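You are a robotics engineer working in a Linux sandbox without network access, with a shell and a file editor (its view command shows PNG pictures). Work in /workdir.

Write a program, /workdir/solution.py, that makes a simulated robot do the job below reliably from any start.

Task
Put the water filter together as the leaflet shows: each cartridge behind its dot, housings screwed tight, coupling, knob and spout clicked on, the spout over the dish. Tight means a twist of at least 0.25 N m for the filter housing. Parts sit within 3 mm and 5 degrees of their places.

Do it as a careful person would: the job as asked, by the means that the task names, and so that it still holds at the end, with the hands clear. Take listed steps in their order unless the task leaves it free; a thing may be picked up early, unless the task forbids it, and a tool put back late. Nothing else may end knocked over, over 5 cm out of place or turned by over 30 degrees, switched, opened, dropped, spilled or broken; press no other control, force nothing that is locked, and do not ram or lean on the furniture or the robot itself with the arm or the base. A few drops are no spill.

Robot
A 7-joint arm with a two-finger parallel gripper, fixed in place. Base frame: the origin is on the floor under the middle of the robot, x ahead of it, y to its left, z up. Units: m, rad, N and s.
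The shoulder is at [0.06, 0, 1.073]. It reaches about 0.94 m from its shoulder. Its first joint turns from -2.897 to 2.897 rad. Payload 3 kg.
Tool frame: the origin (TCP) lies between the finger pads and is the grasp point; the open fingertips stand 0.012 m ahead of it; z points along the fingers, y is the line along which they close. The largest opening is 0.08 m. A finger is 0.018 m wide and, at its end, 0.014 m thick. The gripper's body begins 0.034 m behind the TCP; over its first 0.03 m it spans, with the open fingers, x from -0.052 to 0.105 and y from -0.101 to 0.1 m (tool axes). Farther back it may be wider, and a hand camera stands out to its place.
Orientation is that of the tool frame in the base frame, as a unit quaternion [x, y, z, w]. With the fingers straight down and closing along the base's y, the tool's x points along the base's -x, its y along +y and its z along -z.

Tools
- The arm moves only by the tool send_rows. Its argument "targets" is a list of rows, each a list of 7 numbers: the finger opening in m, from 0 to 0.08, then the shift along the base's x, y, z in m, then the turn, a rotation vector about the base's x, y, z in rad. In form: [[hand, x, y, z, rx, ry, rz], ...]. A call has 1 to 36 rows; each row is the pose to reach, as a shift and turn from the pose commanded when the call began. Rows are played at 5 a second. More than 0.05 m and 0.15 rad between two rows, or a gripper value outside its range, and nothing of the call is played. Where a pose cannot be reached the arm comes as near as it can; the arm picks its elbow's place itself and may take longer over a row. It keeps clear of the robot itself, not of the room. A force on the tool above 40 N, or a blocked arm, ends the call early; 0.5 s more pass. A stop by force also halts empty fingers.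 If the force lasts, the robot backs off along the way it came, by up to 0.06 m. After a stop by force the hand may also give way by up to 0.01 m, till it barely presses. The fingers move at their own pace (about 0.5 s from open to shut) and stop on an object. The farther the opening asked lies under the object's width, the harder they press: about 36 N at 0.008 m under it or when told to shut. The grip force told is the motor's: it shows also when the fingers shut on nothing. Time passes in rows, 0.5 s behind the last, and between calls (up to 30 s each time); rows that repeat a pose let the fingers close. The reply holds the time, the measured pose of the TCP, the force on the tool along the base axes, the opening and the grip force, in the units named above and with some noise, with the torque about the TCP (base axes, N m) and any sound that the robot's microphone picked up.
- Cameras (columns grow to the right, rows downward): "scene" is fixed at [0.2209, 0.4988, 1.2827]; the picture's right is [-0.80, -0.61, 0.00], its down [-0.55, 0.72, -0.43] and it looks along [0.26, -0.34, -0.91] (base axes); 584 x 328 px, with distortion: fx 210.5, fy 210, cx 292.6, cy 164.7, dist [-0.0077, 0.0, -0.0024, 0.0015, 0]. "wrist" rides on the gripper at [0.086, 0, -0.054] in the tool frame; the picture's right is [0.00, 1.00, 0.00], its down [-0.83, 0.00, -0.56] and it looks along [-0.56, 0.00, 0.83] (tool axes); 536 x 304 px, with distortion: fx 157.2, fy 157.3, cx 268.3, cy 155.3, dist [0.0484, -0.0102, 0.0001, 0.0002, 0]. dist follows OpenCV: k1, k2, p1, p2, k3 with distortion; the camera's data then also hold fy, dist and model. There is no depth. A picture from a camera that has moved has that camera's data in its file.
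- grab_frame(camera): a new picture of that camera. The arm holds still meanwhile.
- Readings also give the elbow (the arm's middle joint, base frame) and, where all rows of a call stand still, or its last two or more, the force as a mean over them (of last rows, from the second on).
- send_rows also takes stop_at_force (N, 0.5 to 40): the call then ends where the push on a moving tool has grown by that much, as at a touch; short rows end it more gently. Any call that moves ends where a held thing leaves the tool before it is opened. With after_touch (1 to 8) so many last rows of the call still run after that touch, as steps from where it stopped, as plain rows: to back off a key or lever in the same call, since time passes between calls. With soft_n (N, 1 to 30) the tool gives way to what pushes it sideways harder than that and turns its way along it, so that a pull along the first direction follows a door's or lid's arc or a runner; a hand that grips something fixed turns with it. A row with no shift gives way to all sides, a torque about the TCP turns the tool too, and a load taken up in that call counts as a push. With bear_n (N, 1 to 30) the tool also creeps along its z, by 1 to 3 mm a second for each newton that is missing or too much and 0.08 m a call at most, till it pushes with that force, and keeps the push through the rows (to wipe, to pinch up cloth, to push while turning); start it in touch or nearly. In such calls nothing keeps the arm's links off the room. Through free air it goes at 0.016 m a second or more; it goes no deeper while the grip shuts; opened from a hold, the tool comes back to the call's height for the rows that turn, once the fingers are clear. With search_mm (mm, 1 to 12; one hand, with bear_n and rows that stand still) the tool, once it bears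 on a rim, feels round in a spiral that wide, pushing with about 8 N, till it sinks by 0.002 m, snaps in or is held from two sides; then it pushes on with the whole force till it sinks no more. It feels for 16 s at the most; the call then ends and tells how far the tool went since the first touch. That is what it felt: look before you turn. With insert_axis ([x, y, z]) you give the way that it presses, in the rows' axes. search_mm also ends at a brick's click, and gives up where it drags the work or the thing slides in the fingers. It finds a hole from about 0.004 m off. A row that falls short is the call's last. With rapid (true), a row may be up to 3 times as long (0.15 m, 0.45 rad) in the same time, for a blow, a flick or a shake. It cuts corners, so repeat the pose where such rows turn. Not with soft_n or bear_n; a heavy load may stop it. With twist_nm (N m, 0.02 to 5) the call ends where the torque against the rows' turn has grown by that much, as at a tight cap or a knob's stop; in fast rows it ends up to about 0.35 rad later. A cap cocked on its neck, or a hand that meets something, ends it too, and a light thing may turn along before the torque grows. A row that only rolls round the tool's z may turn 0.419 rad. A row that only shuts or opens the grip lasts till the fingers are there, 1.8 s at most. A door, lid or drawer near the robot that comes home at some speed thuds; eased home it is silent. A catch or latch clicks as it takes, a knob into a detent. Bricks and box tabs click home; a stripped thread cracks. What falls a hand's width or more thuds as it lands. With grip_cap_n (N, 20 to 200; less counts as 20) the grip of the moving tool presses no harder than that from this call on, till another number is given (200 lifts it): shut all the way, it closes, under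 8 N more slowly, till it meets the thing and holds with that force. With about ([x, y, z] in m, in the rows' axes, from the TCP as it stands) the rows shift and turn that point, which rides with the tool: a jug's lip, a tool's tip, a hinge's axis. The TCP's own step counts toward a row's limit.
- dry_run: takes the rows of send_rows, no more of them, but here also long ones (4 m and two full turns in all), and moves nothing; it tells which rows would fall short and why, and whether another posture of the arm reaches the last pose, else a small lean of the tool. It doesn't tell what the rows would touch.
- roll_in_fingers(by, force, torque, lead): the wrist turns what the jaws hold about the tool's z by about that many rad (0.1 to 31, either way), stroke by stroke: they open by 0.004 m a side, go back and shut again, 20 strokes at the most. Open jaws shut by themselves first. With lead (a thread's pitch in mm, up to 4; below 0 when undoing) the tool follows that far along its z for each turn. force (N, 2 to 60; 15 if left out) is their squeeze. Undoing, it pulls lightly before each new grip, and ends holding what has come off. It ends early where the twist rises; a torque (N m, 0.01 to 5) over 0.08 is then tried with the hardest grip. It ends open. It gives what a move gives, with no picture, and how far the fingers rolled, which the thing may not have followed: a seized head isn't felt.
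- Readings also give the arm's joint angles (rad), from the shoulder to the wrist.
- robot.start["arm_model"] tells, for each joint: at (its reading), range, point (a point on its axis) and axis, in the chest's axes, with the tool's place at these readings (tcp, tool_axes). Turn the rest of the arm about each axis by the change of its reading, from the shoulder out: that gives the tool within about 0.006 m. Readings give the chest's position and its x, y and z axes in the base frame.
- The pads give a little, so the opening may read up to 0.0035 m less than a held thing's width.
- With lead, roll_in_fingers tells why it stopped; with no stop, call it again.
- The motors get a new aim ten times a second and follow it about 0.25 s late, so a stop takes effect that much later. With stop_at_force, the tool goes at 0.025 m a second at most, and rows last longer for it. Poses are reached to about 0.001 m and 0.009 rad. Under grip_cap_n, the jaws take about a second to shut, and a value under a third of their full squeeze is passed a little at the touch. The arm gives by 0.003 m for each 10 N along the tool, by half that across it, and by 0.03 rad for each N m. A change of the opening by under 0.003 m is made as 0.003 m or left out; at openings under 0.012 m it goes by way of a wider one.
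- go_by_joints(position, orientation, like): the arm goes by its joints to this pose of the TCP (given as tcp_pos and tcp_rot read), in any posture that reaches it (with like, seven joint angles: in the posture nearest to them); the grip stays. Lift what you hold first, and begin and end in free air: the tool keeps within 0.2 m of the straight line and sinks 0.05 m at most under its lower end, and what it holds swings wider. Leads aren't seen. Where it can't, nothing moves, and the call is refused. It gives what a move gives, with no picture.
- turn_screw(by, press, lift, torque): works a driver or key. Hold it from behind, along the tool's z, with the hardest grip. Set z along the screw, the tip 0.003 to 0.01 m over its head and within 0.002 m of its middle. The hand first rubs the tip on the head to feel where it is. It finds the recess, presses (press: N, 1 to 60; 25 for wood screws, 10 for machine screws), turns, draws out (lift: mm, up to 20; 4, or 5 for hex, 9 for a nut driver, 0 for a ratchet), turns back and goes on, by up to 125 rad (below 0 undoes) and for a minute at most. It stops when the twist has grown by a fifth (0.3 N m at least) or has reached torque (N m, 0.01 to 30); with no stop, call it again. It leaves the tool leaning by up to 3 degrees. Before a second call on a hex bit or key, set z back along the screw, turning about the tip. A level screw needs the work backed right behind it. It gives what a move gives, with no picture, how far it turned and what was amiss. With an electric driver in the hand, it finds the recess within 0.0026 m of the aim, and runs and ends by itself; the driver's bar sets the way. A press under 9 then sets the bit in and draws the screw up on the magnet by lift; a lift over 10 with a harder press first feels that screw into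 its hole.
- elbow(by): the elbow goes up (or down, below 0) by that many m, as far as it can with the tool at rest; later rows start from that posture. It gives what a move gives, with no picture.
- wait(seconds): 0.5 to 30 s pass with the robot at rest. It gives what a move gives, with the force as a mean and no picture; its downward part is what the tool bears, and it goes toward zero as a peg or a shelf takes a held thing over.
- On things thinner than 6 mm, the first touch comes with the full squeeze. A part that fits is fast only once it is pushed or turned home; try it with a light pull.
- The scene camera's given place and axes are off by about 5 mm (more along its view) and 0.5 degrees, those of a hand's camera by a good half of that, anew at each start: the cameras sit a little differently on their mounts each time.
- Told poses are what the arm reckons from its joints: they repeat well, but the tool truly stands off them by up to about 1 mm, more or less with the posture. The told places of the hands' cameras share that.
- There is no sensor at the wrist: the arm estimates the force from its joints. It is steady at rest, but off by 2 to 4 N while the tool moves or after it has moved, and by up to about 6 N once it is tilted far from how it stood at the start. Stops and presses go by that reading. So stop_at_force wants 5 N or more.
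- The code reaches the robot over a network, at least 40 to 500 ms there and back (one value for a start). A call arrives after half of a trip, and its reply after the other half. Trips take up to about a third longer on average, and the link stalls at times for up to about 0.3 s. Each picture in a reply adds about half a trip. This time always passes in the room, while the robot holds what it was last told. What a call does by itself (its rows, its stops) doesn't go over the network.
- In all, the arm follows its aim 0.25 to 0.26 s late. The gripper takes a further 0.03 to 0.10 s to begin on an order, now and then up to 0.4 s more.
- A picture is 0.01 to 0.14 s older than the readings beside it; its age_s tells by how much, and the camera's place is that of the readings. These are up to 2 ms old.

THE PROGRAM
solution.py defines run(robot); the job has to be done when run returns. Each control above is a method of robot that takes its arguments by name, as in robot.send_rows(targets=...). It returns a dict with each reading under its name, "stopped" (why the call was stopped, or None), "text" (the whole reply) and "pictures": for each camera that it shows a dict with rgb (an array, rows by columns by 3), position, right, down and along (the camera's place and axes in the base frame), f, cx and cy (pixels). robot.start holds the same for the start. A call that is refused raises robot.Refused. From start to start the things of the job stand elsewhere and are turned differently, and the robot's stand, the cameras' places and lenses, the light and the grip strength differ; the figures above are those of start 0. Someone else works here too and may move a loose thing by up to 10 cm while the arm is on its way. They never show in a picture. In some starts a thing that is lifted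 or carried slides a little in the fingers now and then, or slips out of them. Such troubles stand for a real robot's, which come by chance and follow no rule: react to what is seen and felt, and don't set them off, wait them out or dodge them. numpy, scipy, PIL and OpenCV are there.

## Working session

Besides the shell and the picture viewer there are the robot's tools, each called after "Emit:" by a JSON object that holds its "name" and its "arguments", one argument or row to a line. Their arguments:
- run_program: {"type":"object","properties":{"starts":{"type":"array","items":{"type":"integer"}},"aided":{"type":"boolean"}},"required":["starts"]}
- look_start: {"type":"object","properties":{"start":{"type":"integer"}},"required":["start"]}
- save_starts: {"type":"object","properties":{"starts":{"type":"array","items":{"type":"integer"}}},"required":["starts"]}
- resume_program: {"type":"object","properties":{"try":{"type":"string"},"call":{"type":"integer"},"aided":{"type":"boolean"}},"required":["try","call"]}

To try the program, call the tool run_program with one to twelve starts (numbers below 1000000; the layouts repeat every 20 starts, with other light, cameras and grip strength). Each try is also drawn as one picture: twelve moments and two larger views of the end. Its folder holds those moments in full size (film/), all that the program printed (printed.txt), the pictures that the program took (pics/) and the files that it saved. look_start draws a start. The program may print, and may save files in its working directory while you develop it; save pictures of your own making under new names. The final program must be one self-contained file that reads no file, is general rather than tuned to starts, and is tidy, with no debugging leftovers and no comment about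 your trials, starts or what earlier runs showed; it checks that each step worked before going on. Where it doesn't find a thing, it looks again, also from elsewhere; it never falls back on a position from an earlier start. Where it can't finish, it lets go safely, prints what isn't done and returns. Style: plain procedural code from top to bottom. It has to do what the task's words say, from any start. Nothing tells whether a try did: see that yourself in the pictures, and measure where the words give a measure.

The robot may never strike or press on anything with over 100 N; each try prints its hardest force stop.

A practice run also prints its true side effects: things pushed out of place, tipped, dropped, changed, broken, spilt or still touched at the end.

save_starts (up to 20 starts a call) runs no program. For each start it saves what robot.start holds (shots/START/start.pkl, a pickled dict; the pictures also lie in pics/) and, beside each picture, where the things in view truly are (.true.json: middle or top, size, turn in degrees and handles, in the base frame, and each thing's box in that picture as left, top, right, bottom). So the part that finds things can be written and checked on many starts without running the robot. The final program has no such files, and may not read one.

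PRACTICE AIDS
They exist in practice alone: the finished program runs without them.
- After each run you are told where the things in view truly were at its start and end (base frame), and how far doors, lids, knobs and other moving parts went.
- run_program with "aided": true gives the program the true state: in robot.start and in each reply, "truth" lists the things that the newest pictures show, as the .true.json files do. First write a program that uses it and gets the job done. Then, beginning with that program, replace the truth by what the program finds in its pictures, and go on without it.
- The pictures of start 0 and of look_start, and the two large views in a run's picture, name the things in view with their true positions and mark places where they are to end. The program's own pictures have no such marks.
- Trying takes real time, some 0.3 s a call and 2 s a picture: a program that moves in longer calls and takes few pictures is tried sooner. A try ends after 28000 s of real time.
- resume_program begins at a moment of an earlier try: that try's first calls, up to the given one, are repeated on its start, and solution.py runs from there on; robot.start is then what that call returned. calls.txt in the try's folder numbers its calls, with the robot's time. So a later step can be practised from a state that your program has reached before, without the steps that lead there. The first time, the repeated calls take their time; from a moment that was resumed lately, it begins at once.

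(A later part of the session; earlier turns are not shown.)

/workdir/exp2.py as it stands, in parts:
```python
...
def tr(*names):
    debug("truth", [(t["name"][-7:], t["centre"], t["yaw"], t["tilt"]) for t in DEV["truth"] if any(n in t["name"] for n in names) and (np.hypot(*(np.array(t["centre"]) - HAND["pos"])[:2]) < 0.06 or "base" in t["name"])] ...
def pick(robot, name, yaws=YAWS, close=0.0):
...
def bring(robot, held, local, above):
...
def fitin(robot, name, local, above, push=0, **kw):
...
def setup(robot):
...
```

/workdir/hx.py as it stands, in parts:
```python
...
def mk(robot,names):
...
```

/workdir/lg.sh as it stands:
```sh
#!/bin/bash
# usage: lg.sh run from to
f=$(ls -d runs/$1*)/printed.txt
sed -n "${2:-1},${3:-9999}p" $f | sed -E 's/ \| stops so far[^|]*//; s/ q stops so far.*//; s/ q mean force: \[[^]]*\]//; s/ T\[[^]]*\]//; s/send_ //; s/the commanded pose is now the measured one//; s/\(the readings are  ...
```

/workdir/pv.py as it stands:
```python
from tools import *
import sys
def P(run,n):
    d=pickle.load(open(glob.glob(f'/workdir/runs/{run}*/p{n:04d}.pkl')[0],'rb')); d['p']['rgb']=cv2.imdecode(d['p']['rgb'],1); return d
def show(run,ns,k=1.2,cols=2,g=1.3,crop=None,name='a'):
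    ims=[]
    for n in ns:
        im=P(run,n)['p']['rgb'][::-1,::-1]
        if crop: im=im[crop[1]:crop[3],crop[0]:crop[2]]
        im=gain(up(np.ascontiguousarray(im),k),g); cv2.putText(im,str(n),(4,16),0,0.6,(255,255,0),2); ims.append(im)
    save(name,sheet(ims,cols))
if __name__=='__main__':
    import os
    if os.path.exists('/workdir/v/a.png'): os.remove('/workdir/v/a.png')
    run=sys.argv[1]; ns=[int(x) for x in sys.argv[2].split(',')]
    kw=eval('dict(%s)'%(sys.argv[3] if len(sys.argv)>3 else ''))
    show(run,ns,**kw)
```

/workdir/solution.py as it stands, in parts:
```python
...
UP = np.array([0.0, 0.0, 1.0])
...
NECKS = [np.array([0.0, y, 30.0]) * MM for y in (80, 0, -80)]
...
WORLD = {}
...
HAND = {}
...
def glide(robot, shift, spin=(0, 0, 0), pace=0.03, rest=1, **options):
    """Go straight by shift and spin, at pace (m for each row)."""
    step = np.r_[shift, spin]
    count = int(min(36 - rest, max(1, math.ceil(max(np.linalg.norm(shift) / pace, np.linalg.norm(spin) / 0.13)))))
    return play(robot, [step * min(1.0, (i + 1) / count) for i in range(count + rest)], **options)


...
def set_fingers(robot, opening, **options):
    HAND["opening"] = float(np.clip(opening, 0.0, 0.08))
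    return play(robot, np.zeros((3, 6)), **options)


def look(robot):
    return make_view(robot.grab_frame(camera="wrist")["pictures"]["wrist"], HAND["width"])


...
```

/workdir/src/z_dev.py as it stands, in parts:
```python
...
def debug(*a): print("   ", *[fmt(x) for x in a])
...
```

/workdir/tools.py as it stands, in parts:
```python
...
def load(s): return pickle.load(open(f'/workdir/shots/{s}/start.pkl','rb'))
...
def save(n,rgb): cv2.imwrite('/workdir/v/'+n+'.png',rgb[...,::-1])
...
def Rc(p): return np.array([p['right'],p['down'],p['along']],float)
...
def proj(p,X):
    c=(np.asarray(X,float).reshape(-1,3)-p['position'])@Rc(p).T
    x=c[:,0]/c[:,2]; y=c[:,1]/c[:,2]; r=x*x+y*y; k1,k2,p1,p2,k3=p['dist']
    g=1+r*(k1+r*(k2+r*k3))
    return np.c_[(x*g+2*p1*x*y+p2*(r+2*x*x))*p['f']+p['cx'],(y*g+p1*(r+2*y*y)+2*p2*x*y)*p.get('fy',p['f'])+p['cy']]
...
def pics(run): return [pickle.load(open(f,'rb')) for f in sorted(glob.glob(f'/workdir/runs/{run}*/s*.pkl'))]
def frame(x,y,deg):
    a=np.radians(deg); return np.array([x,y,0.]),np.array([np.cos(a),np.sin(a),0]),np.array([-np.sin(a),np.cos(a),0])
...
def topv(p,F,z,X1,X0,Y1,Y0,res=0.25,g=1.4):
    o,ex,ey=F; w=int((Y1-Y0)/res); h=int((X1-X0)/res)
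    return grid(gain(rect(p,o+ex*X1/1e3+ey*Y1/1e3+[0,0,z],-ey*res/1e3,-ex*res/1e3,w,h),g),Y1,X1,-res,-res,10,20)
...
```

Emit:
{"name": "resume_program", "arguments": {
  "try": "006_start0",
  "call": 112,
  "aided": true
}}

```text
start 0: the program ran to its end; ended at 226 s after 17 calls; force stops 0; side effects: filter seal1 is still touched; picture: runs/010_start0/film.png
truly, at the start (base frame, m): water filter base middle [0.464, 0.142, 0.744], turned -86.0 degrees; housing seal middle [0.297, 0.552, 0.734], turned -2.0 degrees; sediment cartridge middle [0.371, 0.384, 0.775], turned -2.0 degrees; cartridge cap middle [0.318, -0.104, 0.733], turned -5.0 degrees; housing seal middle [0.294, 0.467, 0.734], turned -2.0 degrees; carbon cartridge middle [0.376, 0.544, 0.775], turned -2.0 degrees; cartridge cap middle [0.312, -0.174, 0.733], turned -5.0 degrees; housing seal middle [0.291, 0.382, 0.734], turned -2.0 degrees; ceramic cartridge middle [0.374, 0.464, 0.775], turned -2.0 degrees; cartridge cap middle [0.306, -0.243, 0.733], turned -5.0 degrees; drip dish middle [0.392, -0.12, 0.733], turned -5.0 degrees; drip grille middle [0.382, -0.24, 0.736], turned -5.0 degrees; filter housing middle [0.457, 0.546, 0.79], turned -2.0 degrees; filter housing middle [0.453, 0.461, 0.79], turned -2.0 degrees; filter housing middle [0.45, 0.376, 0.79], turned -2.0 degrees; inlet coupling middle [0.471, -0.112, 0.738], turned -5.0 degrees
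truly, at the end (base frame, m): water filter base middle [0.465, 0.142, 0.744], turned -87.0 degrees; housing seal middle [0.297, 0.552, 0.734], turned -2.0 degrees; sediment cartridge middle [0.371, 0.384, 0.775], turned -2.0 degrees; cartridge cap middle [0.318, -0.104, 0.733], turned -5.0 degrees; housing seal middle [0.496, 0.157, 0.775], turned -26.0 degrees; carbon cartridge middle [0.376, 0.544, 0.775], turned -2.0 degrees; cartridge cap middle [0.312, -0.174, 0.733], turned -5.0 degrees; housing seal middle [0.291, 0.382, 0.734], turned -2.0 degrees; ceramic cartridge middle [0.374, 0.464, 0.775], turned -2.0 degrees; cartridge cap middle [0.306, -0.243, 0.733], turned -5.0 degrees; drip dish middle [0.427, 0.011, 0.737], turned 45.0 degrees; drip grille middle [0.427, 0.011, 0.746], turned -105.0 degrees; filter housing middle [0.457, 0.546, 0.79], turned -2.0 degrees; filter housing middle [0.453, 0.461, 0.79], turned -2.0 degrees; filter housing middle [0.45, 0.376, 0.79], turned -2.0 degrees; inlet coupling middle [0.489, 0.286, 0.764], turned 88.0 degrees
, 1.1594] [1.1247, 0.191, 0.0, 2.2287, 0.0002, 0.7221, 1.1594]
#1 send_  t199 p[0.4289, 0.0112, 0.9279] F[-3.7, 2.3, -1.4] T[-0.16, -0.36, -0.06] w0.0223 q mean force: [-3.77, 2.51, -1.46]
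    travel 0 False
#2 go_by  t202 p[0.295, 0.492, 0.9266] F[-1.8, 0.5, -2.4] T[-0.05, -0.25, -0.01] w0.0223 q[1.1, 0.2, 0.0, 2.2, -0.0, 0.7, 1.2] 
#3 send_  t205 p[0.2947, 0.4908, 0.7728] F[-2.0, 1.1, -1.6] T[-0.09, -0.19, -0.02] w0.0223 q mean force: [-1.85, 1.15, -1.75]
    q [1.082, 0.538, 0.037, 2.21, -0.035, 0.396, 1.18]
#4 look
    found [-1.6087, 2.7381, 0.0] 0.6914
#5 send_  t207 p[0.2929, 0.4941, 0.7516] F[-0.4, 1.5, -1.5] T[-0.12, 0.0, -0.05] w0.0223 q 
#6 send_ {'stop_at_force': 8} t209 p[0.2938, 0.4945, 0.7418] F[-0.3, 0.6, -1.8] T[0.02, -0.09, -0.02] w0.0223 q mean force: [-0.53, 0.71, -1.67]
#7 send_  t211 p[0.2938, 0.4944, 0.7418] F[-0.3, 0.7, -1.9] T[0.03, -0.1, -0.01] w0.0045 q mean force: [-0.33, 0.66, -1.85]
#8 look
#9 send_  t213 p[0.2935, 0.4941, 0.7722] F[-0.9, 0.1, -3.7] T[-0.01, -0.22, -0.08] w0.0045 q 
#10 send_  t215 p[0.2938, 0.4944, 0.9254] F[-3.1, 0.7, -2.9] T[0.03, -0.32, -0.03] w0.0045 q 
    plan 0.8007 330 [0.0, 0.0, 0.0] [0.3833, 0.472, 0.0001, 2.4117, 0.0002, 0.2581, 0.8429] [0.3833, 0.0354, -0.0, 2.4436, 0.0001, 0.6628, 0.843]
    travel 0 False
#11 go_by  t218 p[0.508, 0.1806, 0.9268] F[-1.2, 1.7, -0.1] T[-0.16, -0.11, -0.04] w0.0045 q[0.5, 0.0, -0.1, 2.4, 0.0, 0.7, 0.8] 
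#12 send_  t221 p[0.5077, 0.1805, 0.7823] F[-1.8, 1.2, -0.8] T[-0.17, -0.15, -0.06] w0.0045 q mean force: [-1.62, 1.06, -1.28]
#13 look
    base [-0.0029, 0.4659, 0.0] 3.565 0.6594
    held [-0.8349, 1.729, -0.0014] 0.5556
    miss [-1.1958, -0.3512, -22.3562]
    truth [('er base', [0.465, 0.142, 0.744], -87.0, 0), ('ng seal', [0.497, 0.158, 0.775], -26.0, 0)]
#14 send_  t223 p[0.5065, 0.1807, 0.7823] F[-1.5, 0.9, -0.2] T[-0.17, -0.14, -0.07] w0.0045 q mean force: [-1.6, 0.97, -0.18]
#15 look
    base [0.338, -0.1124, 0.0] 3.557 0.6341
    held [-0.8287, 1.7173, -0.0012] 0.5556
    miss [0.3444, -0.5576, -22.4637]
    truth [('er base', [0.465, 0.142, 0.744], -87.0, 0), ('ng seal', [0.495, 0.158, 0.775], -26.0, 0)]
#16 send_  t225 p[0.5069, 0.18, 0.7822] F[0.2, -0.1, -0.1] T[-0.05, -0.04, -0.15] w0.0045 q mean force: [0.13, -0.1, 0.09]
#17 look
    base [0.0199, -0.0395, 0.0] 3.588 0.6634
    held [-0.8168, 1.71, -0.0023] 0.5556
    miss [-0.285, 0.2293, -22.3492]
    truth [('er base', [0.465, 0.142, 0.744], -87.0, 0), ('ng seal', [0.496, 0.157, 0.775], -26.0, 0)]
```

```bash
cd /workdir; tail -5 runs/010_start0/calls.txt; python3 pv.py 010 8,17 "k=3,cols=2,crop=(168,20,368,220)"
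```

```text
125 221.2 s grab_frame
126 223.0 s send_rows
127 223.4 s grab_frame
128 225.2 s send_rows
129 225.6 s grab_frame
```

View /workdir/v/a.png

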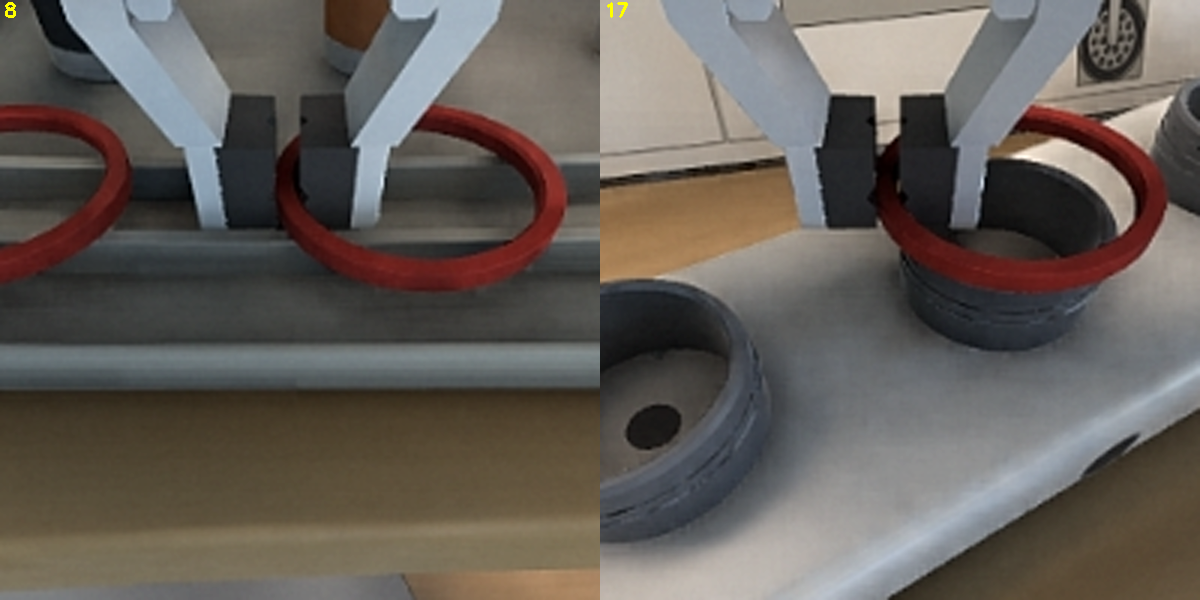

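```bash
cd /workdir; cat src/[a-d]_*.py src/z_dev.py consts.py exp2.py - > solution.py <<'E'
def near(kind, y): return min((n for n in WORLD if kind in n), key=lambda n: abs(WORLD[n]["pos"][1] - y))
def run(robot):
    robot = setup(robot); HAND["opening"] = 0.0
    del WORLD[near("seal", 0.467)]
    glide(robot, -UP * 0.002, pace=0.001, rest=2)
    look(robot); tr("seal")
    set_fingers(robot, 0.014); look(robot); tr("seal")
    glide(robot, UP * 0.02); look(robot); tr("seal"); glide(robot, UP * 0.13)
    fitin(robot, "carbon", NECKS[1], 0.022)
    fitin(robot, near("cap", -0.104), NECKS[1] + UP * 0.09, 0.018, 18)
    name = near("housing", 0.376)
    held = pick(robot, name)
    plan, dz = bring(robot, held, NECKS[1] + UP * 0.004, 0.115)
    debug("dz", dz, HAND["pos"])
E
```

```text
(no output)
```

Emit:
{"name": "resume_program", "arguments": {
  "try": "010_start0",
  "call": 128,
  "aided": true
}}

```text
start 0: the program crashed; ended at 300 s after 43 calls; force stops 0; side effects: filter cap0 is still touched; picture: runs/011_start0/film.png
truly, at the start (base frame, m): water filter base middle [0.464, 0.142, 0.744], turned -86.0 degrees; housing seal middle [0.297, 0.552, 0.734], turned -2.0 degrees; sediment cartridge middle [0.371, 0.384, 0.775], turned -2.0 degrees; cartridge cap middle [0.318, -0.104, 0.733], turned -5.0 degrees; housing seal middle [0.294, 0.467, 0.734], turned -2.0 degrees; carbon cartridge middle [0.376, 0.544, 0.775], turned -2.0 degrees; cartridge cap middle [0.312, -0.174, 0.733], turned -5.0 degrees; housing seal middle [0.291, 0.382, 0.734], turned -2.0 degrees; ceramic cartridge middle [0.374, 0.464, 0.775], turned -2.0 degrees; cartridge cap middle [0.306, -0.243, 0.733], turned -5.0 degrees; drip dish middle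 [0.392, -0.12, 0.733], turned -5.0 degrees; drip grille middle [0.382, -0.24, 0.736], turned -5.0 degrees; filter housing middle [0.457, 0.546, 0.79], turned -2.0 degrees; filter housing middle [0.453, 0.461, 0.79], turned -2.0 degrees; filter housing middle [0.45, 0.376, 0.79], turned -2.0 degrees; inlet coupling middle [0.471, -0.112, 0.738], turned -5.0 degrees
truly, at the end (base frame, m): water filter base middle [0.465, 0.142, 0.744], turned -87.0 degrees; housing seal middle [0.297, 0.552, 0.734], turned -2.0 degrees; sediment cartridge middle [0.371, 0.384, 0.775], turned -2.0 degrees; cartridge cap middle [0.398, -0.104, 0.918], turned -8.0 degrees; housing seal middle [0.497, 0.156, 0.766], turned -29.0 degrees; carbon cartridge middle [0.495, 0.156, 0.801], turned 2.0 degrees; cartridge cap middle [0.314, -0.171, 0.733], turned -6.0 degrees; housing seal middle [0.291, 0.382, 0.734], turned -2.0 degrees; ceramic cartridge middle [0.374, 0.464, 0.775], turned -2.0 degrees; cartridge cap middle [0.307, -0.24, 0.733], turned -6.0 degrees; drip dish middle [0.427, 0.011, 0.737], turned 45.0 degrees; drip grille middle [0.427, 0.011, 0.746], turned -105.0 degrees; filter housing middle [0.457, 0.546, 0.79], turned -2.0 degrees; filter housing middle [0.453, 0.461, 0.79], turned -2.0 degrees; filter housing middle [0.45, 0.376, 0.79], turned -2.0 degrees; inlet coupling middle [0.489, 0.286, 0.764], turned 88.0 degrees
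01] w0.0456 q 
#37 send_ {'stop_at_force': 8} t292 p[0.3174, -0.102, 0.7445] F[-1.9, 0.9, 0.6] T[-0.13, -0.09, 0.05] w0.0455 q stopped in row 4: the force on the tool changed by as much as was asked; the commanded pose now lies on the row's line, as far along as the tool got
#38 send_  t293 p[0.3171, -0.1023, 0.7448] F[-2.6, 1.0, 2.7] T[-0.05, -0.25, 0.05] w0.0265 q mean force: [-2.39, 0.95, 1.84]
#39 look
#40 send_  t295 p[0.3176, -0.1022, 0.7689] F[-2.7, 0.5, -1.5] T[-0.01, -0.24, -0.04] w0.0269 q 
#41 send_  t297 p[0.3978, -0.1021, 0.7684] F[-1.8, 1.8, -0.3] T[-0.26, -0.21, 0.0] w0.0265 q 
#42 send_  t299 p[0.3964, -0.1025, 0.9307] F[-1.3, 0.2, -1.0] T[-0.02, -0.21, -0.1] w0.0265 q 
== place cap 1
    plan 4.7e-06 0 [0.0, 0.0, 0.0] [0.3488, 0.1498, -0.0001, 2.5233, 0.0001, 0.4686, 0.2845] [0.3488, -0.0336, -0.0001, 2.502, 0.0, 0.6733, 0.2846]
    travel 20.52 True
Traceback (most recent call last):
  File "solution.py", line 785, in run
    fitin(robot, near("cap", -0.104), NECKS[1] + UP * 0.09, 0.018, 18)
    ~~~~~^^^^^^^^^^^^^^^^^^^^^^^^^^^^^^^^^^^^^^^^^^^^^^^^^^^^^^^^^^^^^
  File "solution.py", line 761, in fitin
    plan, dz = bring(robot, held, local, above); z0 = HAND["pos"][2] + dz; debug("expect z", z0)
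               ~~~~~^^^^^^^^^^^^^^^^^^^^^^^^^^^
  File "solution.py", line 742, in bring
    arrive(robot, plan, cloud, held)
    ~~~~~~^^^^^^^^^^^^^^^^^^^^^^^^^^
  File "solution.py", line 655, in arrive
    stopped = travel(robot, plan["top"], plan["rot"], plan["joints"], cloud, held)
  File "solution.py", line 651, in travel
    return (via is not None and swing(robot, *via)) or swing(robot, pos, rot, joints)
                                ~~~~~^^^^^^^^^^^^^
  File "solution.py", line 631, in swing
    return note(robot.go_by_joints(position=pos.tolist(), orientation=quat.tolist(), like=joints.tolist()))
                ~~~~~~~~~~~~~~~~~~^^^^^^^^^^^^^^^^^^^^^^^^^^^^^^^^^^^^^^^^^^^^^^^^^^^^^^^^^^^^^^^^^^^^^^^^
  File "solution.py", line 681, in call
    r = getattr(s.r, name)(**kw); s.calls += 1
Refused: it found no way there; nothing moved
```

```bash
cd /workdir; W=190 ./lg.sh 011 1 200
```

```text
#1  t227 p[0.5073, 0.18, 0.781] F[-1.6, 2.3, 1.2] w0.0045
    truth [('ng seal', [0.496, 0.157, 0.774], -26.0, 0)]
#3  t229 p[0.5074, 0.1797, 0.7803] F[-2.4, -0.1, -1.0] w0.0146
    truth [('ng seal', [0.497, 0.156, 0.766], -29.0, 2)]
#5  t231 p[0.5067, 0.1796, 0.8] F[-0.6, 1.8, -3.8] w0.0145 q 
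    truth [('ng seal', [0.497, 0.156, 0.766], -29.0, 2)]
#7  t234 p[0.5066, 0.1798, 0.9298] F[-2.7, 1.1, -2.7] w0.0145 q 
== pick carbon
    plan 2.536 0 [0.0, 0.0, 0.0] [1.0445, 0.6341, 0.0, 1.8985, 0.0, 0.6091, 1.0443] [1.0445, 0.4075, 0.0, 1.8989, 0.0, 0.8353, 1.0443]
#8  t236 p[0.5067, 0.1798, 0.9298] F[-2.8, 1.1, -2.6] w0.0545
    travel 0 False
#9 go_by  t238 p[0.3771, 0.5427, 0.9268] F[-2.2, 2.3, -2.4] w0.0545 q[1.0, 0.4, 0.0, 1.9, -0.0, 0.8, 1.0] 
#10  t241 p[0.3752, 0.545, 0.8482] F[-0.7, 1.6, -1.4] w0.0545
    q [1.03, 0.546, 0.017, 1.911, -0.026, 0.682, 1.065]
    found [-0.0513, 2.4058, 0.0] 0.7365
#12  t244 p[0.3757, 0.5473, 0.8138] F[-1.0, 0.2, -0.5] w0.0545 q 
#13 {'stop_at_force': 8} t246 p[0.3762, 0.5457, 0.8042] F[-1.2, 2.7, -2.6] w0.0545
#14  t247 p[0.3761, 0.5457, 0.8042] F[-1.0, 2.5, -2.4] w0.0356
#16  t250 p[0.3756, 0.5454, 0.8484] F[-1.8, 0.9, -3.7] w0.0356 q 
#17  t252 p[0.3761, 0.5453, 0.9942] F[-3.0, 1.8, -2.1] w0.0356 q 
== place carbon
    plan 2.424e-09 0 [0.0, 0.0, 0.0] [0.3473, 0.2358, -0.0, 2.5158, 0.0001, 0.39, 0.2833] [0.3473, -0.1358, -0.0001, 2.4556, 0.0, 0.8218, 0.2834]
    travel 0 False
#18 go_by  t255 p[0.4969, 0.1589, 0.9889] F[-0.7, 1.6, -2.5] w0.0356 q[0.4, -0.1, -0.0, 2.5, 0.0, 0.8, 0.3] 
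#19  t258 p[0.4971, 0.1574, 0.8521] F[-2.4, 1.3, -2.0] w0.0356
    base [-0.7636, -0.092, 0.0] 3.66 0.6786
    held [-0.0158, 0.6859, -0.003] 0.4825
    miss [-1.1342, 0.2336, -21.8024]
    truth [('er base', [0.465, 0.142, 0.744], -87.0, 0), ('rtridge', [0.496, 0.156, 0.823], 2.0, 0)]
#21  t261 p[0.4957, 0.1577, 0.853] F[-1.0, 0.6, -3.2] w0.0356
    base [0.1443, 0.0756, 0.0] 3.667 0.6476
    held [-0.0234, 0.5485, -0.0022] 0.4393
    miss [0.1921, 0.1166, -22.5043]
    truth [('er base', [0.465, 0.142, 0.744], -87.0, 0), ('rtridge', [0.495, 0.157, 0.824], 2.0, 0)]
    expect z 0.8305
#23 {'stop_at_force': 8} t264 p[0.4961, 0.1575, 0.83] F[-2.0, 0.9, 3.6] w0.0356
    left -0.4957
#25  t267 p[0.4961, 0.1576, 0.83] F[-1.2, 1.3, -2.5] w0.0656
#26  t268 p[0.4952, 0.1573, 0.8473] F[-0.6, 2.6, -2.2] w0.0656 q 
    truth [('er base', [0.465, 0.142, 0.744], -87.0, 0), ('rtridge', [0.495, 0.156, 0.801], 2.0, 0)]
    placed [-0.6134, -0.1189, 1.1987] 0.6587
#28  t270 p[0.4952, 0.1571, 0.8516] F[-0.5, 1.6, -2.2] w0.0656 q 
#29  t272 p[0.4951, 0.1574, 0.99] F[-1.3, 0.7, -1.5] w0.0656 q 
== pick cap 1
    plan 2.008 315 [0.08, 0.0, 0.0] [-1.7116, 0.6458, 0.8661, 2.7946, -1.7751, 0.4871, 1.6289] [-2.3919, 0.7028, 1.9666, 2.7879, -0.8749, 0.8898, 1.111]
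#30  t276 p[0.4951, 0.1576, 0.9897] F[-1.2, 0.6, -1.6] w0.0456
    travel 20.56 True
#31 go_by  t279 p[0.5001, 0.1343, 1.0095] F[-0.9, 0.4, -1.5] w0.0456 q[-0.8, -0.4, 1.1, 2.4, 0.4, 1.0, 0.2] 
#32 go_by  t283 p[0.3985, -0.104, 0.927] F[-1.2, 0.3, -1.6] w0.0456 q[-2.4, 0.7, 2.0, 2.8, -0.9, 0.9, 1.1] 
#33  t285 p[0.3973, -0.1035, 0.7687] F[-1.7, 0.6, -3.0] w0.0456 q 
#34  t288 p[0.3186, -0.1044, 0.7691] F[-1.1, 0.4, -1.6] w0.0456
    q [-1.672, 0.424, 0.887, 2.859, -1.543, 0.323, 1.494]
    found [-0.8529, 1.8772, 0.0] 0.4921
#36  t290 p[0.3165, -0.1025, 0.7487] F[-2.8, 0.5, -1.2] w0.0456 q 
#37 {'stop_at_force': 8} t292 p[0.3174, -0.102, 0.7445] F[-1.9, 0.9, 0.6] w0.0455 q stopped in row 4: the force on the tool changed by as much as was asked; the commanded pose now lies on th
#38  t293 p[0.3171, -0.1023, 0.7448] F[-2.6, 1.0, 2.7] w0.0265
#40  t295 p[0.3176, -0.1022, 0.7689] F[-2.7, 0.5, -1.5] w0.0269 q 
#41  t297 p[0.3978, -0.1021, 0.7684] F[-1.8, 1.8, -0.3] w0.0265 q 
#42  t299 p[0.3964, -0.1025, 0.9307] F[-1.3, 0.2, -1.0] w0.0265 q 
== place cap 1
    plan 4.7e-06 0 [0.0, 0.0, 0.0] [0.3488, 0.1498, -0.0001, 2.5233, 0.0001, 0.4686, 0.2845] [0.3488, -0.0336, -0.0001, 2.502, 0.0, 0.6733, 0.2846]
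    travel 20.52 True
Traceback (most recent call last):
  File "solution.py", line 785, in run
    fitin(robot, near("cap", -0.104), NECKS[1] + UP * 0.09, 0.018, 18)
    ~~~~~^^^^^^^^^^^^^^^^^^^^^^^^^^^^^^^^^^^^^^^^^^^^^^^^^^^^^^^^^^^^^
  File "solution.py", line 761, in fitin
    plan, dz = bring(robot, held, local, above); z0 = HAND["pos"][2] + dz; debug("expect z", z0)
               ~~~~~^^^^^^^^^^^^^^^^^^^^^^^^^^^
  File "solution.py", line 742, in bring
    arrive(robot, plan, cloud, held)
    ~~~~~~^^^^^^^^^^^^^^^^^^^^^^^^^^
  File "solution.py", line 655, in arrive
    stopped = travel(robot, plan["top"], plan["rot"], plan["joints"], cloud, held)
  File "solution.py", line 651, in travel
    return (via is not None and swing(robot, *via)) or swing(robot, pos, rot, joints)
                                ~~~~~^^^^^^^^^^^^^
  File "solution.py", line 631, in swing
    return note(robot.go_by_joints(position=pos.tolist(), orientation=quat.tolist(), like=joints.tolist()))
                ~~~~~~~~~~~~~~~~~~^^^^^^^^^^^^^^^^^^^^^^^^^^^^^^^^^^^^^^^^^^^^^^^^^^^^^^^^^^^^^^^^^^^^^^^^
  File "solution.py", line 681, in call
    r = getattr(s.r, name)(**kw); s.calls += 1
Refused: it found no way there; nothing moved
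```

```bash
cd /workdir; python3 pv.py 011 4,6,20,27,35,39 "k=2.1,cols=3,crop=(168,40,368,260)"
```

```text
(no output)
```

View /workdir/v/a.png

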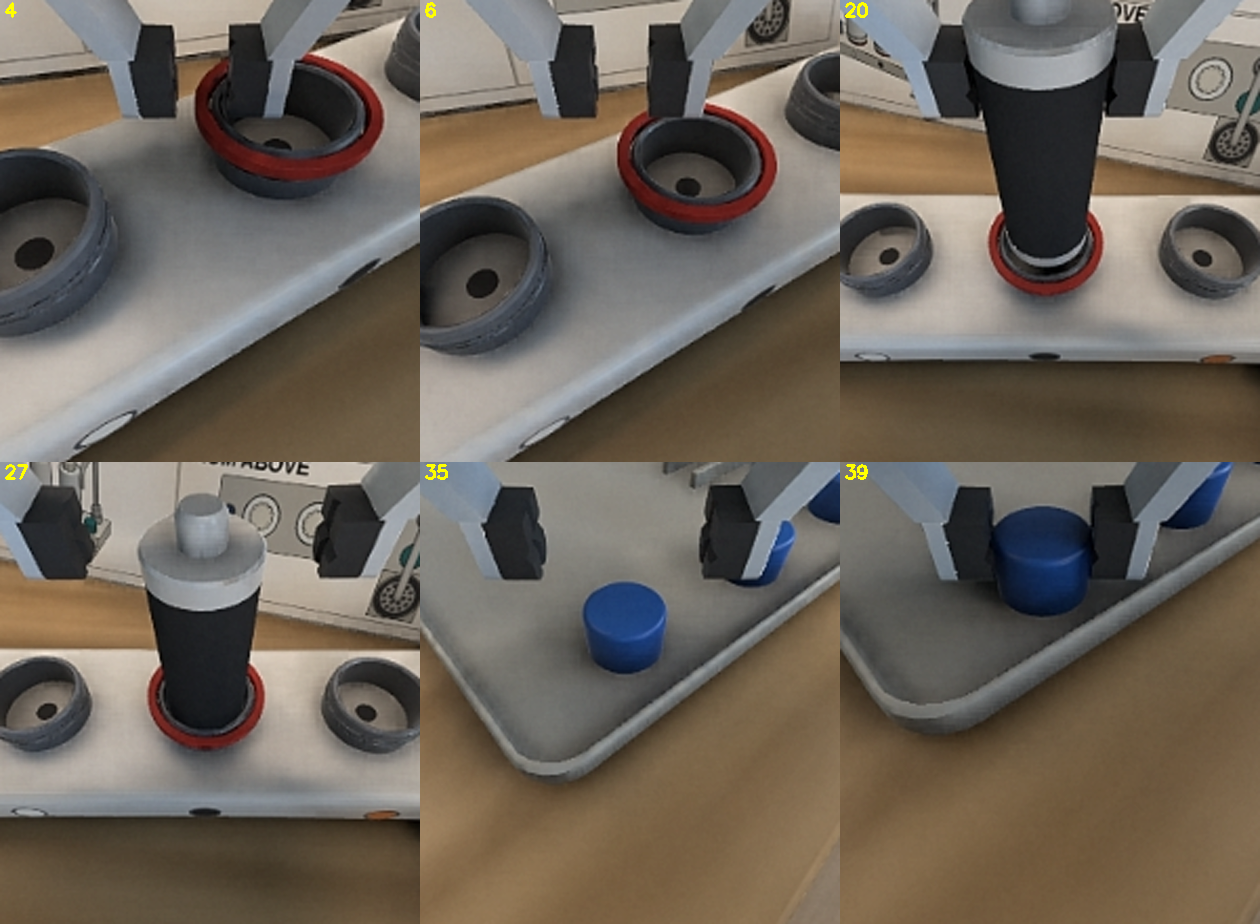

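```bash
cd /workdir; sed -n 129,136p runs/011_start0/calls.txt; cat hx.py - > solution.py <<'E'
def run(robot):
    rows,rep=mk(robot,["seal"])
    p=np.array(robot.start["tcp_pos"])
    r=rows(0.048,np.array([0.4962,0.1580,0.786])-p,4)
    for i in range(7): r=rows(0.048,(0,0,-0.003),2)
    rows(0.048,(0,0,0.03),2)
E
```

```text
129 226.9 s send_rows
130 227.3 s grab_frame
131 229.0 s send_rows
132 229.4 s grab_frame
133 230.9 s send_rows
134 231.3 s grab_frame
135 233.6 s send_rows
136 235.5 s send_rows
```

Emit:
{"name": "resume_program", "arguments": {
  "try": "011_start0",
  "call": 133,
  "aided": true
}}

```text
start 0: the program ran to its end; ended at 252 s after 18 calls; force stops 0; side effects: none; picture: runs/012_start0/film.png
truly, at the start (base frame, m): water filter base middle [0.464, 0.142, 0.744], turned -86.0 degrees; housing seal middle [0.297, 0.552, 0.734], turned -2.0 degrees; sediment cartridge middle [0.371, 0.384, 0.775], turned -2.0 degrees; cartridge cap middle [0.318, -0.104, 0.733], turned -5.0 degrees; housing seal middle [0.294, 0.467, 0.734], turned -2.0 degrees; carbon cartridge middle [0.376, 0.544, 0.775], turned -2.0 degrees; cartridge cap middle [0.312, -0.174, 0.733], turned -5.0 degrees; housing seal middle [0.291, 0.382, 0.734], turned -2.0 degrees; ceramic cartridge middle [0.374, 0.464, 0.775], turned -2.0 degrees; cartridge cap middle [0.306, -0.243, 0.733], turned -5.0 degrees; drip dish middle [0.392, -0.12, 0.733], turned -5.0 degrees; drip grille middle [0.382, -0.24, 0.736], turned -5.0 degrees; filter housing middle [0.457, 0.546, 0.79], turned -2.0 degrees; filter housing middle [0.453, 0.461, 0.79], turned -2.0 degrees; filter housing middle [0.45, 0.376, 0.79], turned -2.0 degrees; inlet coupling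 middle [0.471, -0.112, 0.738], turned -5.0 degrees
truly, at the end (base frame, m): water filter base middle [0.465, 0.142, 0.744], turned -87.0 degrees; housing seal middle [0.297, 0.552, 0.734], turned -2.0 degrees; sediment cartridge middle [0.371, 0.384, 0.775], turned -2.0 degrees; cartridge cap middle [0.318, -0.104, 0.733], turned -5.0 degrees; housing seal middle [0.497, 0.156, 0.755], turned -29.0 degrees; carbon cartridge middle [0.376, 0.544, 0.775], turned -2.0 degrees; cartridge cap middle [0.312, -0.174, 0.733], turned -5.0 degrees; housing seal middle [0.291, 0.382, 0.734], turned -2.0 degrees; ceramic cartridge middle [0.374, 0.464, 0.775], turned -2.0 degrees; cartridge cap middle [0.306, -0.243, 0.733], turned -5.0 degrees; drip dish middle [0.427, 0.011, 0.737], turned 45.0 degrees; drip grille middle [0.427, 0.011, 0.746], turned -105.0 degrees; filter housing middle [0.457, 0.546, 0.79], turned -2.0 degrees; filter housing middle [0.453, 0.461, 0.79], turned -2.0 degrees; filter housing middle [0.45, 0.376, 0.79], turned -2.0 degrees; inlet coupling middle [0.489, 0.286, 0.764], turned 88.0 degrees
1 (0.048, array([-0.0105, -0.0217, -0.014 ]), {}) t233 [0.4969, 0.1581, 0.7859] [-1.1, 0.2, -1.0] T 0.12 w 0.0485 0.1 [('g seal', [0.497, 0.156, 0.766], [0.054, 0.054, 0.004], -29.0, 2)] 
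2 (0.048, (0, 0, -0.003), {}) t235 [0.4968, 0.1581, 0.7833] [-2.3, 0.9, -1.1] T 0.01 w 0.0485 0.1 [('g seal', [0.497, 0.156, 0.766], [0.054, 0.054, 0.004], -29.0, 2)] 
3 (0.048, (0, 0, -0.003), {}) t238 [0.4965, 0.158, 0.7814] [0.0, 3.0, 0.8] T -0.02 w 0.0487 0.8 [('g seal', [0.497, 0.156, 0.766], [0.054, 0.054, 0.004], -29.0, 1)] 
4 (0.048, (0, 0, -0.003), {}) t240 [0.4967, 0.1579, 0.7803] [-2.8, 0.8, 6.3] T -0.03 w 0.0485 0.0 [('g seal', [0.497, 0.156, 0.766], [0.054, 0.054, 0.004], -29.0, 0)] 
5 (0.048, (0, 0, -0.003), {}) t242 [0.497, 0.1582, 0.7784] [-5.3, 2.5, 9.7] T -0.06 w 0.0485 0.0 [('g seal', [0.497, 0.156, 0.764], [0.054, 0.054, 0.004], -29.0, 1)] 
6 (0.048, (0, 0, -0.003), {}) t244 [0.4969, 0.158, 0.7754] [-2.0, 0.4, 7.1] T 0.13 w 0.0485 0.0 [('g seal', [0.497, 0.156, 0.761], [0.054, 0.054, 0.004], -29.0, 0)] 
7 (0.048, (0, 0, -0.003), {}) t247 [0.4971, 0.1584, 0.7724] [-1.2, 2.8, 7.0] T -0.05 w 0.0485 0.1 [('g seal', [0.497, 0.157, 0.758], [0.054, 0.054, 0.004], -29.0, 0)] 
8 (0.048, (0, 0, -0.003), {}) t249 [0.4969, 0.1582, 0.7696] [-0.8, 1.7, 10.0] T 0.0 w 0.0485 0.0 [('g seal', [0.497, 0.156, 0.755], [0.054, 0.054, 0.004], -29.0, 0)] 
9 (0.048, (0, 0, 0.03), {}) t251 [0.4961, 0.1575, 0.7955] [-1.0, 2.3, -2.5] T -0.08 w 0.0485 0.1 [('g seal', [0.497, 0.156, 0.755], [0.054, 0.054, 0.004], -29.0, 0)]
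```

```bash
cd /workdir; python3 pv.py 012 1,3,4,6,8,9 "k=2.1,cols=3,crop=(168,40,368,200)"
```

```text
(no output)
```

View /workdir/v/a.png

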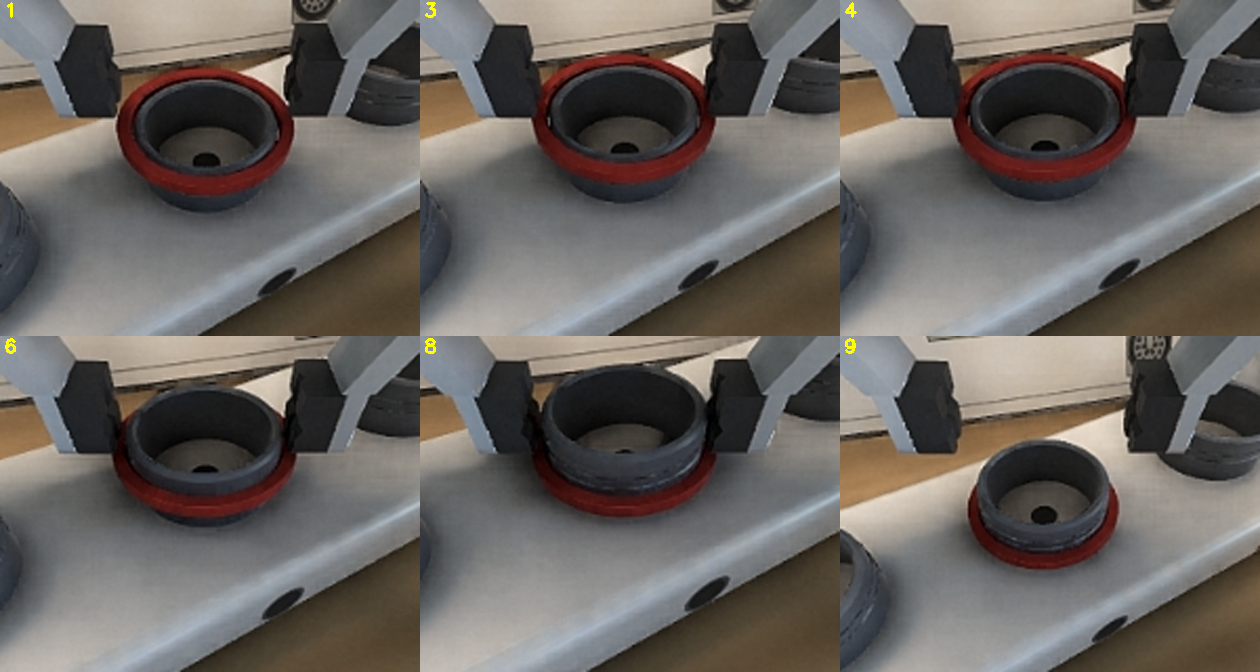

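```bash
cd /workdir; python3 - <<'E'
from pv import *
seen={}
for f in sorted(glob.glob('runs/0*/p0*.pkl')):
    d=pickle.load(open(f,'rb'))
    for t in d.get('truth') or []:
        if t['name'] not in seen: seen[t['name']]=t; print(f,{k:v for k,v in t.items() if k!='box'})
E
```

```text
runs/006_start0/p0005.pkl {'name': 'water filter base', 'centre': [0.464, 0.142, 0.744], 'size': [0.32, 0.155, 0.048], 'yaw': -86.0, 'tilt': 0, 'foot_top_z': [0.72, 0.768]}
runs/006_start0/p0005.pkl {'name': 'housing seal', 'centre': [0.297, 0.552, 0.734], 'size': [0.054, 0.054, 0.004], 'yaw': -2.0, 'tilt': 0, 'foot_top_z': [0.732, 0.736]}
runs/006_start0/p0005.pkl {'name': 'sediment cartridge', 'centre': [0.371, 0.384, 0.775], 'size': [0.036, 0.036, 0.102], 'yaw': -2.0, 'tilt': 0, 'foot_top_z': [0.724, 0.826]}
runs/006_start0/p0005.pkl {'name': 'cartridge cap', 'centre': [0.318, -0.104, 0.733], 'size': [0.028, 0.028, 0.018], 'yaw': -5.0, 'tilt': 0, 'foot_top_z': [0.724, 0.742]}
runs/006_start0/p0005.pkl {'name': 'carbon cartridge', 'centre': [0.376, 0.544, 0.775], 'size': [0.036, 0.036, 0.102], 'yaw': -2.0, 'tilt': 0, 'foot_top_z': [0.724, 0.826]}
runs/006_start0/p0005.pkl {'name': 'ceramic cartridge', 'centre': [0.374, 0.464, 0.775], 'size': [0.036, 0.036, 0.102], 'yaw': -2.0, 'tilt': 0, 'foot_top_z': [0.724, 0.826]}
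runs/006_start0/p0005.pkl {'name': 'drip dish', 'centre': [0.392, -0.12, 0.733], 'size': [0.056, 0.056, 0.018], 'yaw': -5.0, 'tilt': 0, 'foot_top_z': [0.724, 0.742]}
runs/006_start0/p0005.pkl {'name': 'drip grille', 'centre': [0.382, -0.24, 0.736], 'size': [0.048, 0.048, 0.008], 'yaw': -5.0, 'tilt': 0, 'foot_top_z': [0.732, 0.74]}
runs/006_start0/p0005.pkl {'name': 'filter housing', 'centre': [0.457, 0.546, 0.79], 'size': [0.053, 0.053, 0.133], 'yaw': -2.0, 'tilt': 0, 'foot_top_z': [0.724, 0.857]}
runs/006_start0/p0005.pkl {'name': 'inlet coupling', 'centre': [0.471, -0.112, 0.738], 'size': [0.02, 0.02, 0.028], 'yaw': -5.0, 'tilt': 0, 'foot_top_z': [0.724, 0.752]}
runs/009_start0/p0002.pkl {'name': 'tap knob', 'centre': [0.483, 0.015, 0.762], 'size': [0.032, 0.032, 0.024], 'yaw': -96.0, 'tilt': 0, 'foot_top_z': [0.75, 0.774]}
runs/009_start0/p0002.pkl {'name': 'tap spout', 'centre': [0.45, -0.186, 0.81], 'size': [0.024, 0.122, 0.174], 'yaw': -95.0, 'tilt': 4, 'foot_top_z': [0.719, 0.901]}
runs/009_start0/p0002.pkl {'name': 'housing tray', 'centre': [0.379, 0.464, 0.726], 'size': [0.25, 0.25, 0.012], 'yaw': -92.0, 'tilt': 0, 'foot_top_z': [0.72, 0.732]}
```

```bash
cd /workdir; python3 - <<'E'
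from pv import *
import os
if os.path.exists('v/a.png'): os.remove('v/a.png')
def cal(p):
    p=dict(p); told=Rc(p).T
    from scipy.spatial.transform import Rotation as R
    p['position']=np.array(p['position'])+told@np.array([-1.1,-1.8,5.7])*1e-3
    A=told@R.from_rotvec(np.radians([-0.29,0.29,0.09])).as_matrix(); p['right'],p['down'],p['along']=A.T
    return p
ps=pics('003')
ps=[cal(x['pictures']['wrist'] if 'pictures' in x else x) for x in ps if ('pictures' not in x or 'wrist' in x['pictures'])]
F=frame(0.392,-0.12,-5)
sc=[]
for i,p in enumerate(ps):
    c=proj(p,[[.39,-.18,.73]])[0]; sc.append(np.hypot(c[0]-268,c[1]-152)); print(i,np.round(p['position'],3),np.round(c))
i=int(np.argmin(sc))
save('a',topv(ps[i],F,0.732,170,-130,80,-200,res=0.33))
E
```

```text
0 [0.462 0.223 1.002] [12. 17.]
1 [0.494 0.317 0.997] [497. 255.]
2 [0.446 0.124 0.997] [-18. -50.]
3 [0.364 0.15  0.997] [33. 63.]
4 [0.375 0.15  0.897] [-74.  71.]
5 [0.355 0.05  0.868] [-18.  95.]
6 [0.355 0.22  0.867] [  5. 124.]
7 [0.275 0.46  0.997] [-79. 126.]
8 [0.335 0.459 0.947] [ 17. 126.]
9 [ 0.315 -0.17   1.097] [264.  88.]
10 [ 0.215 -0.17   1.067] [264. 136.]
11 [0.224 0.496 1.278] [368.  69.]
```

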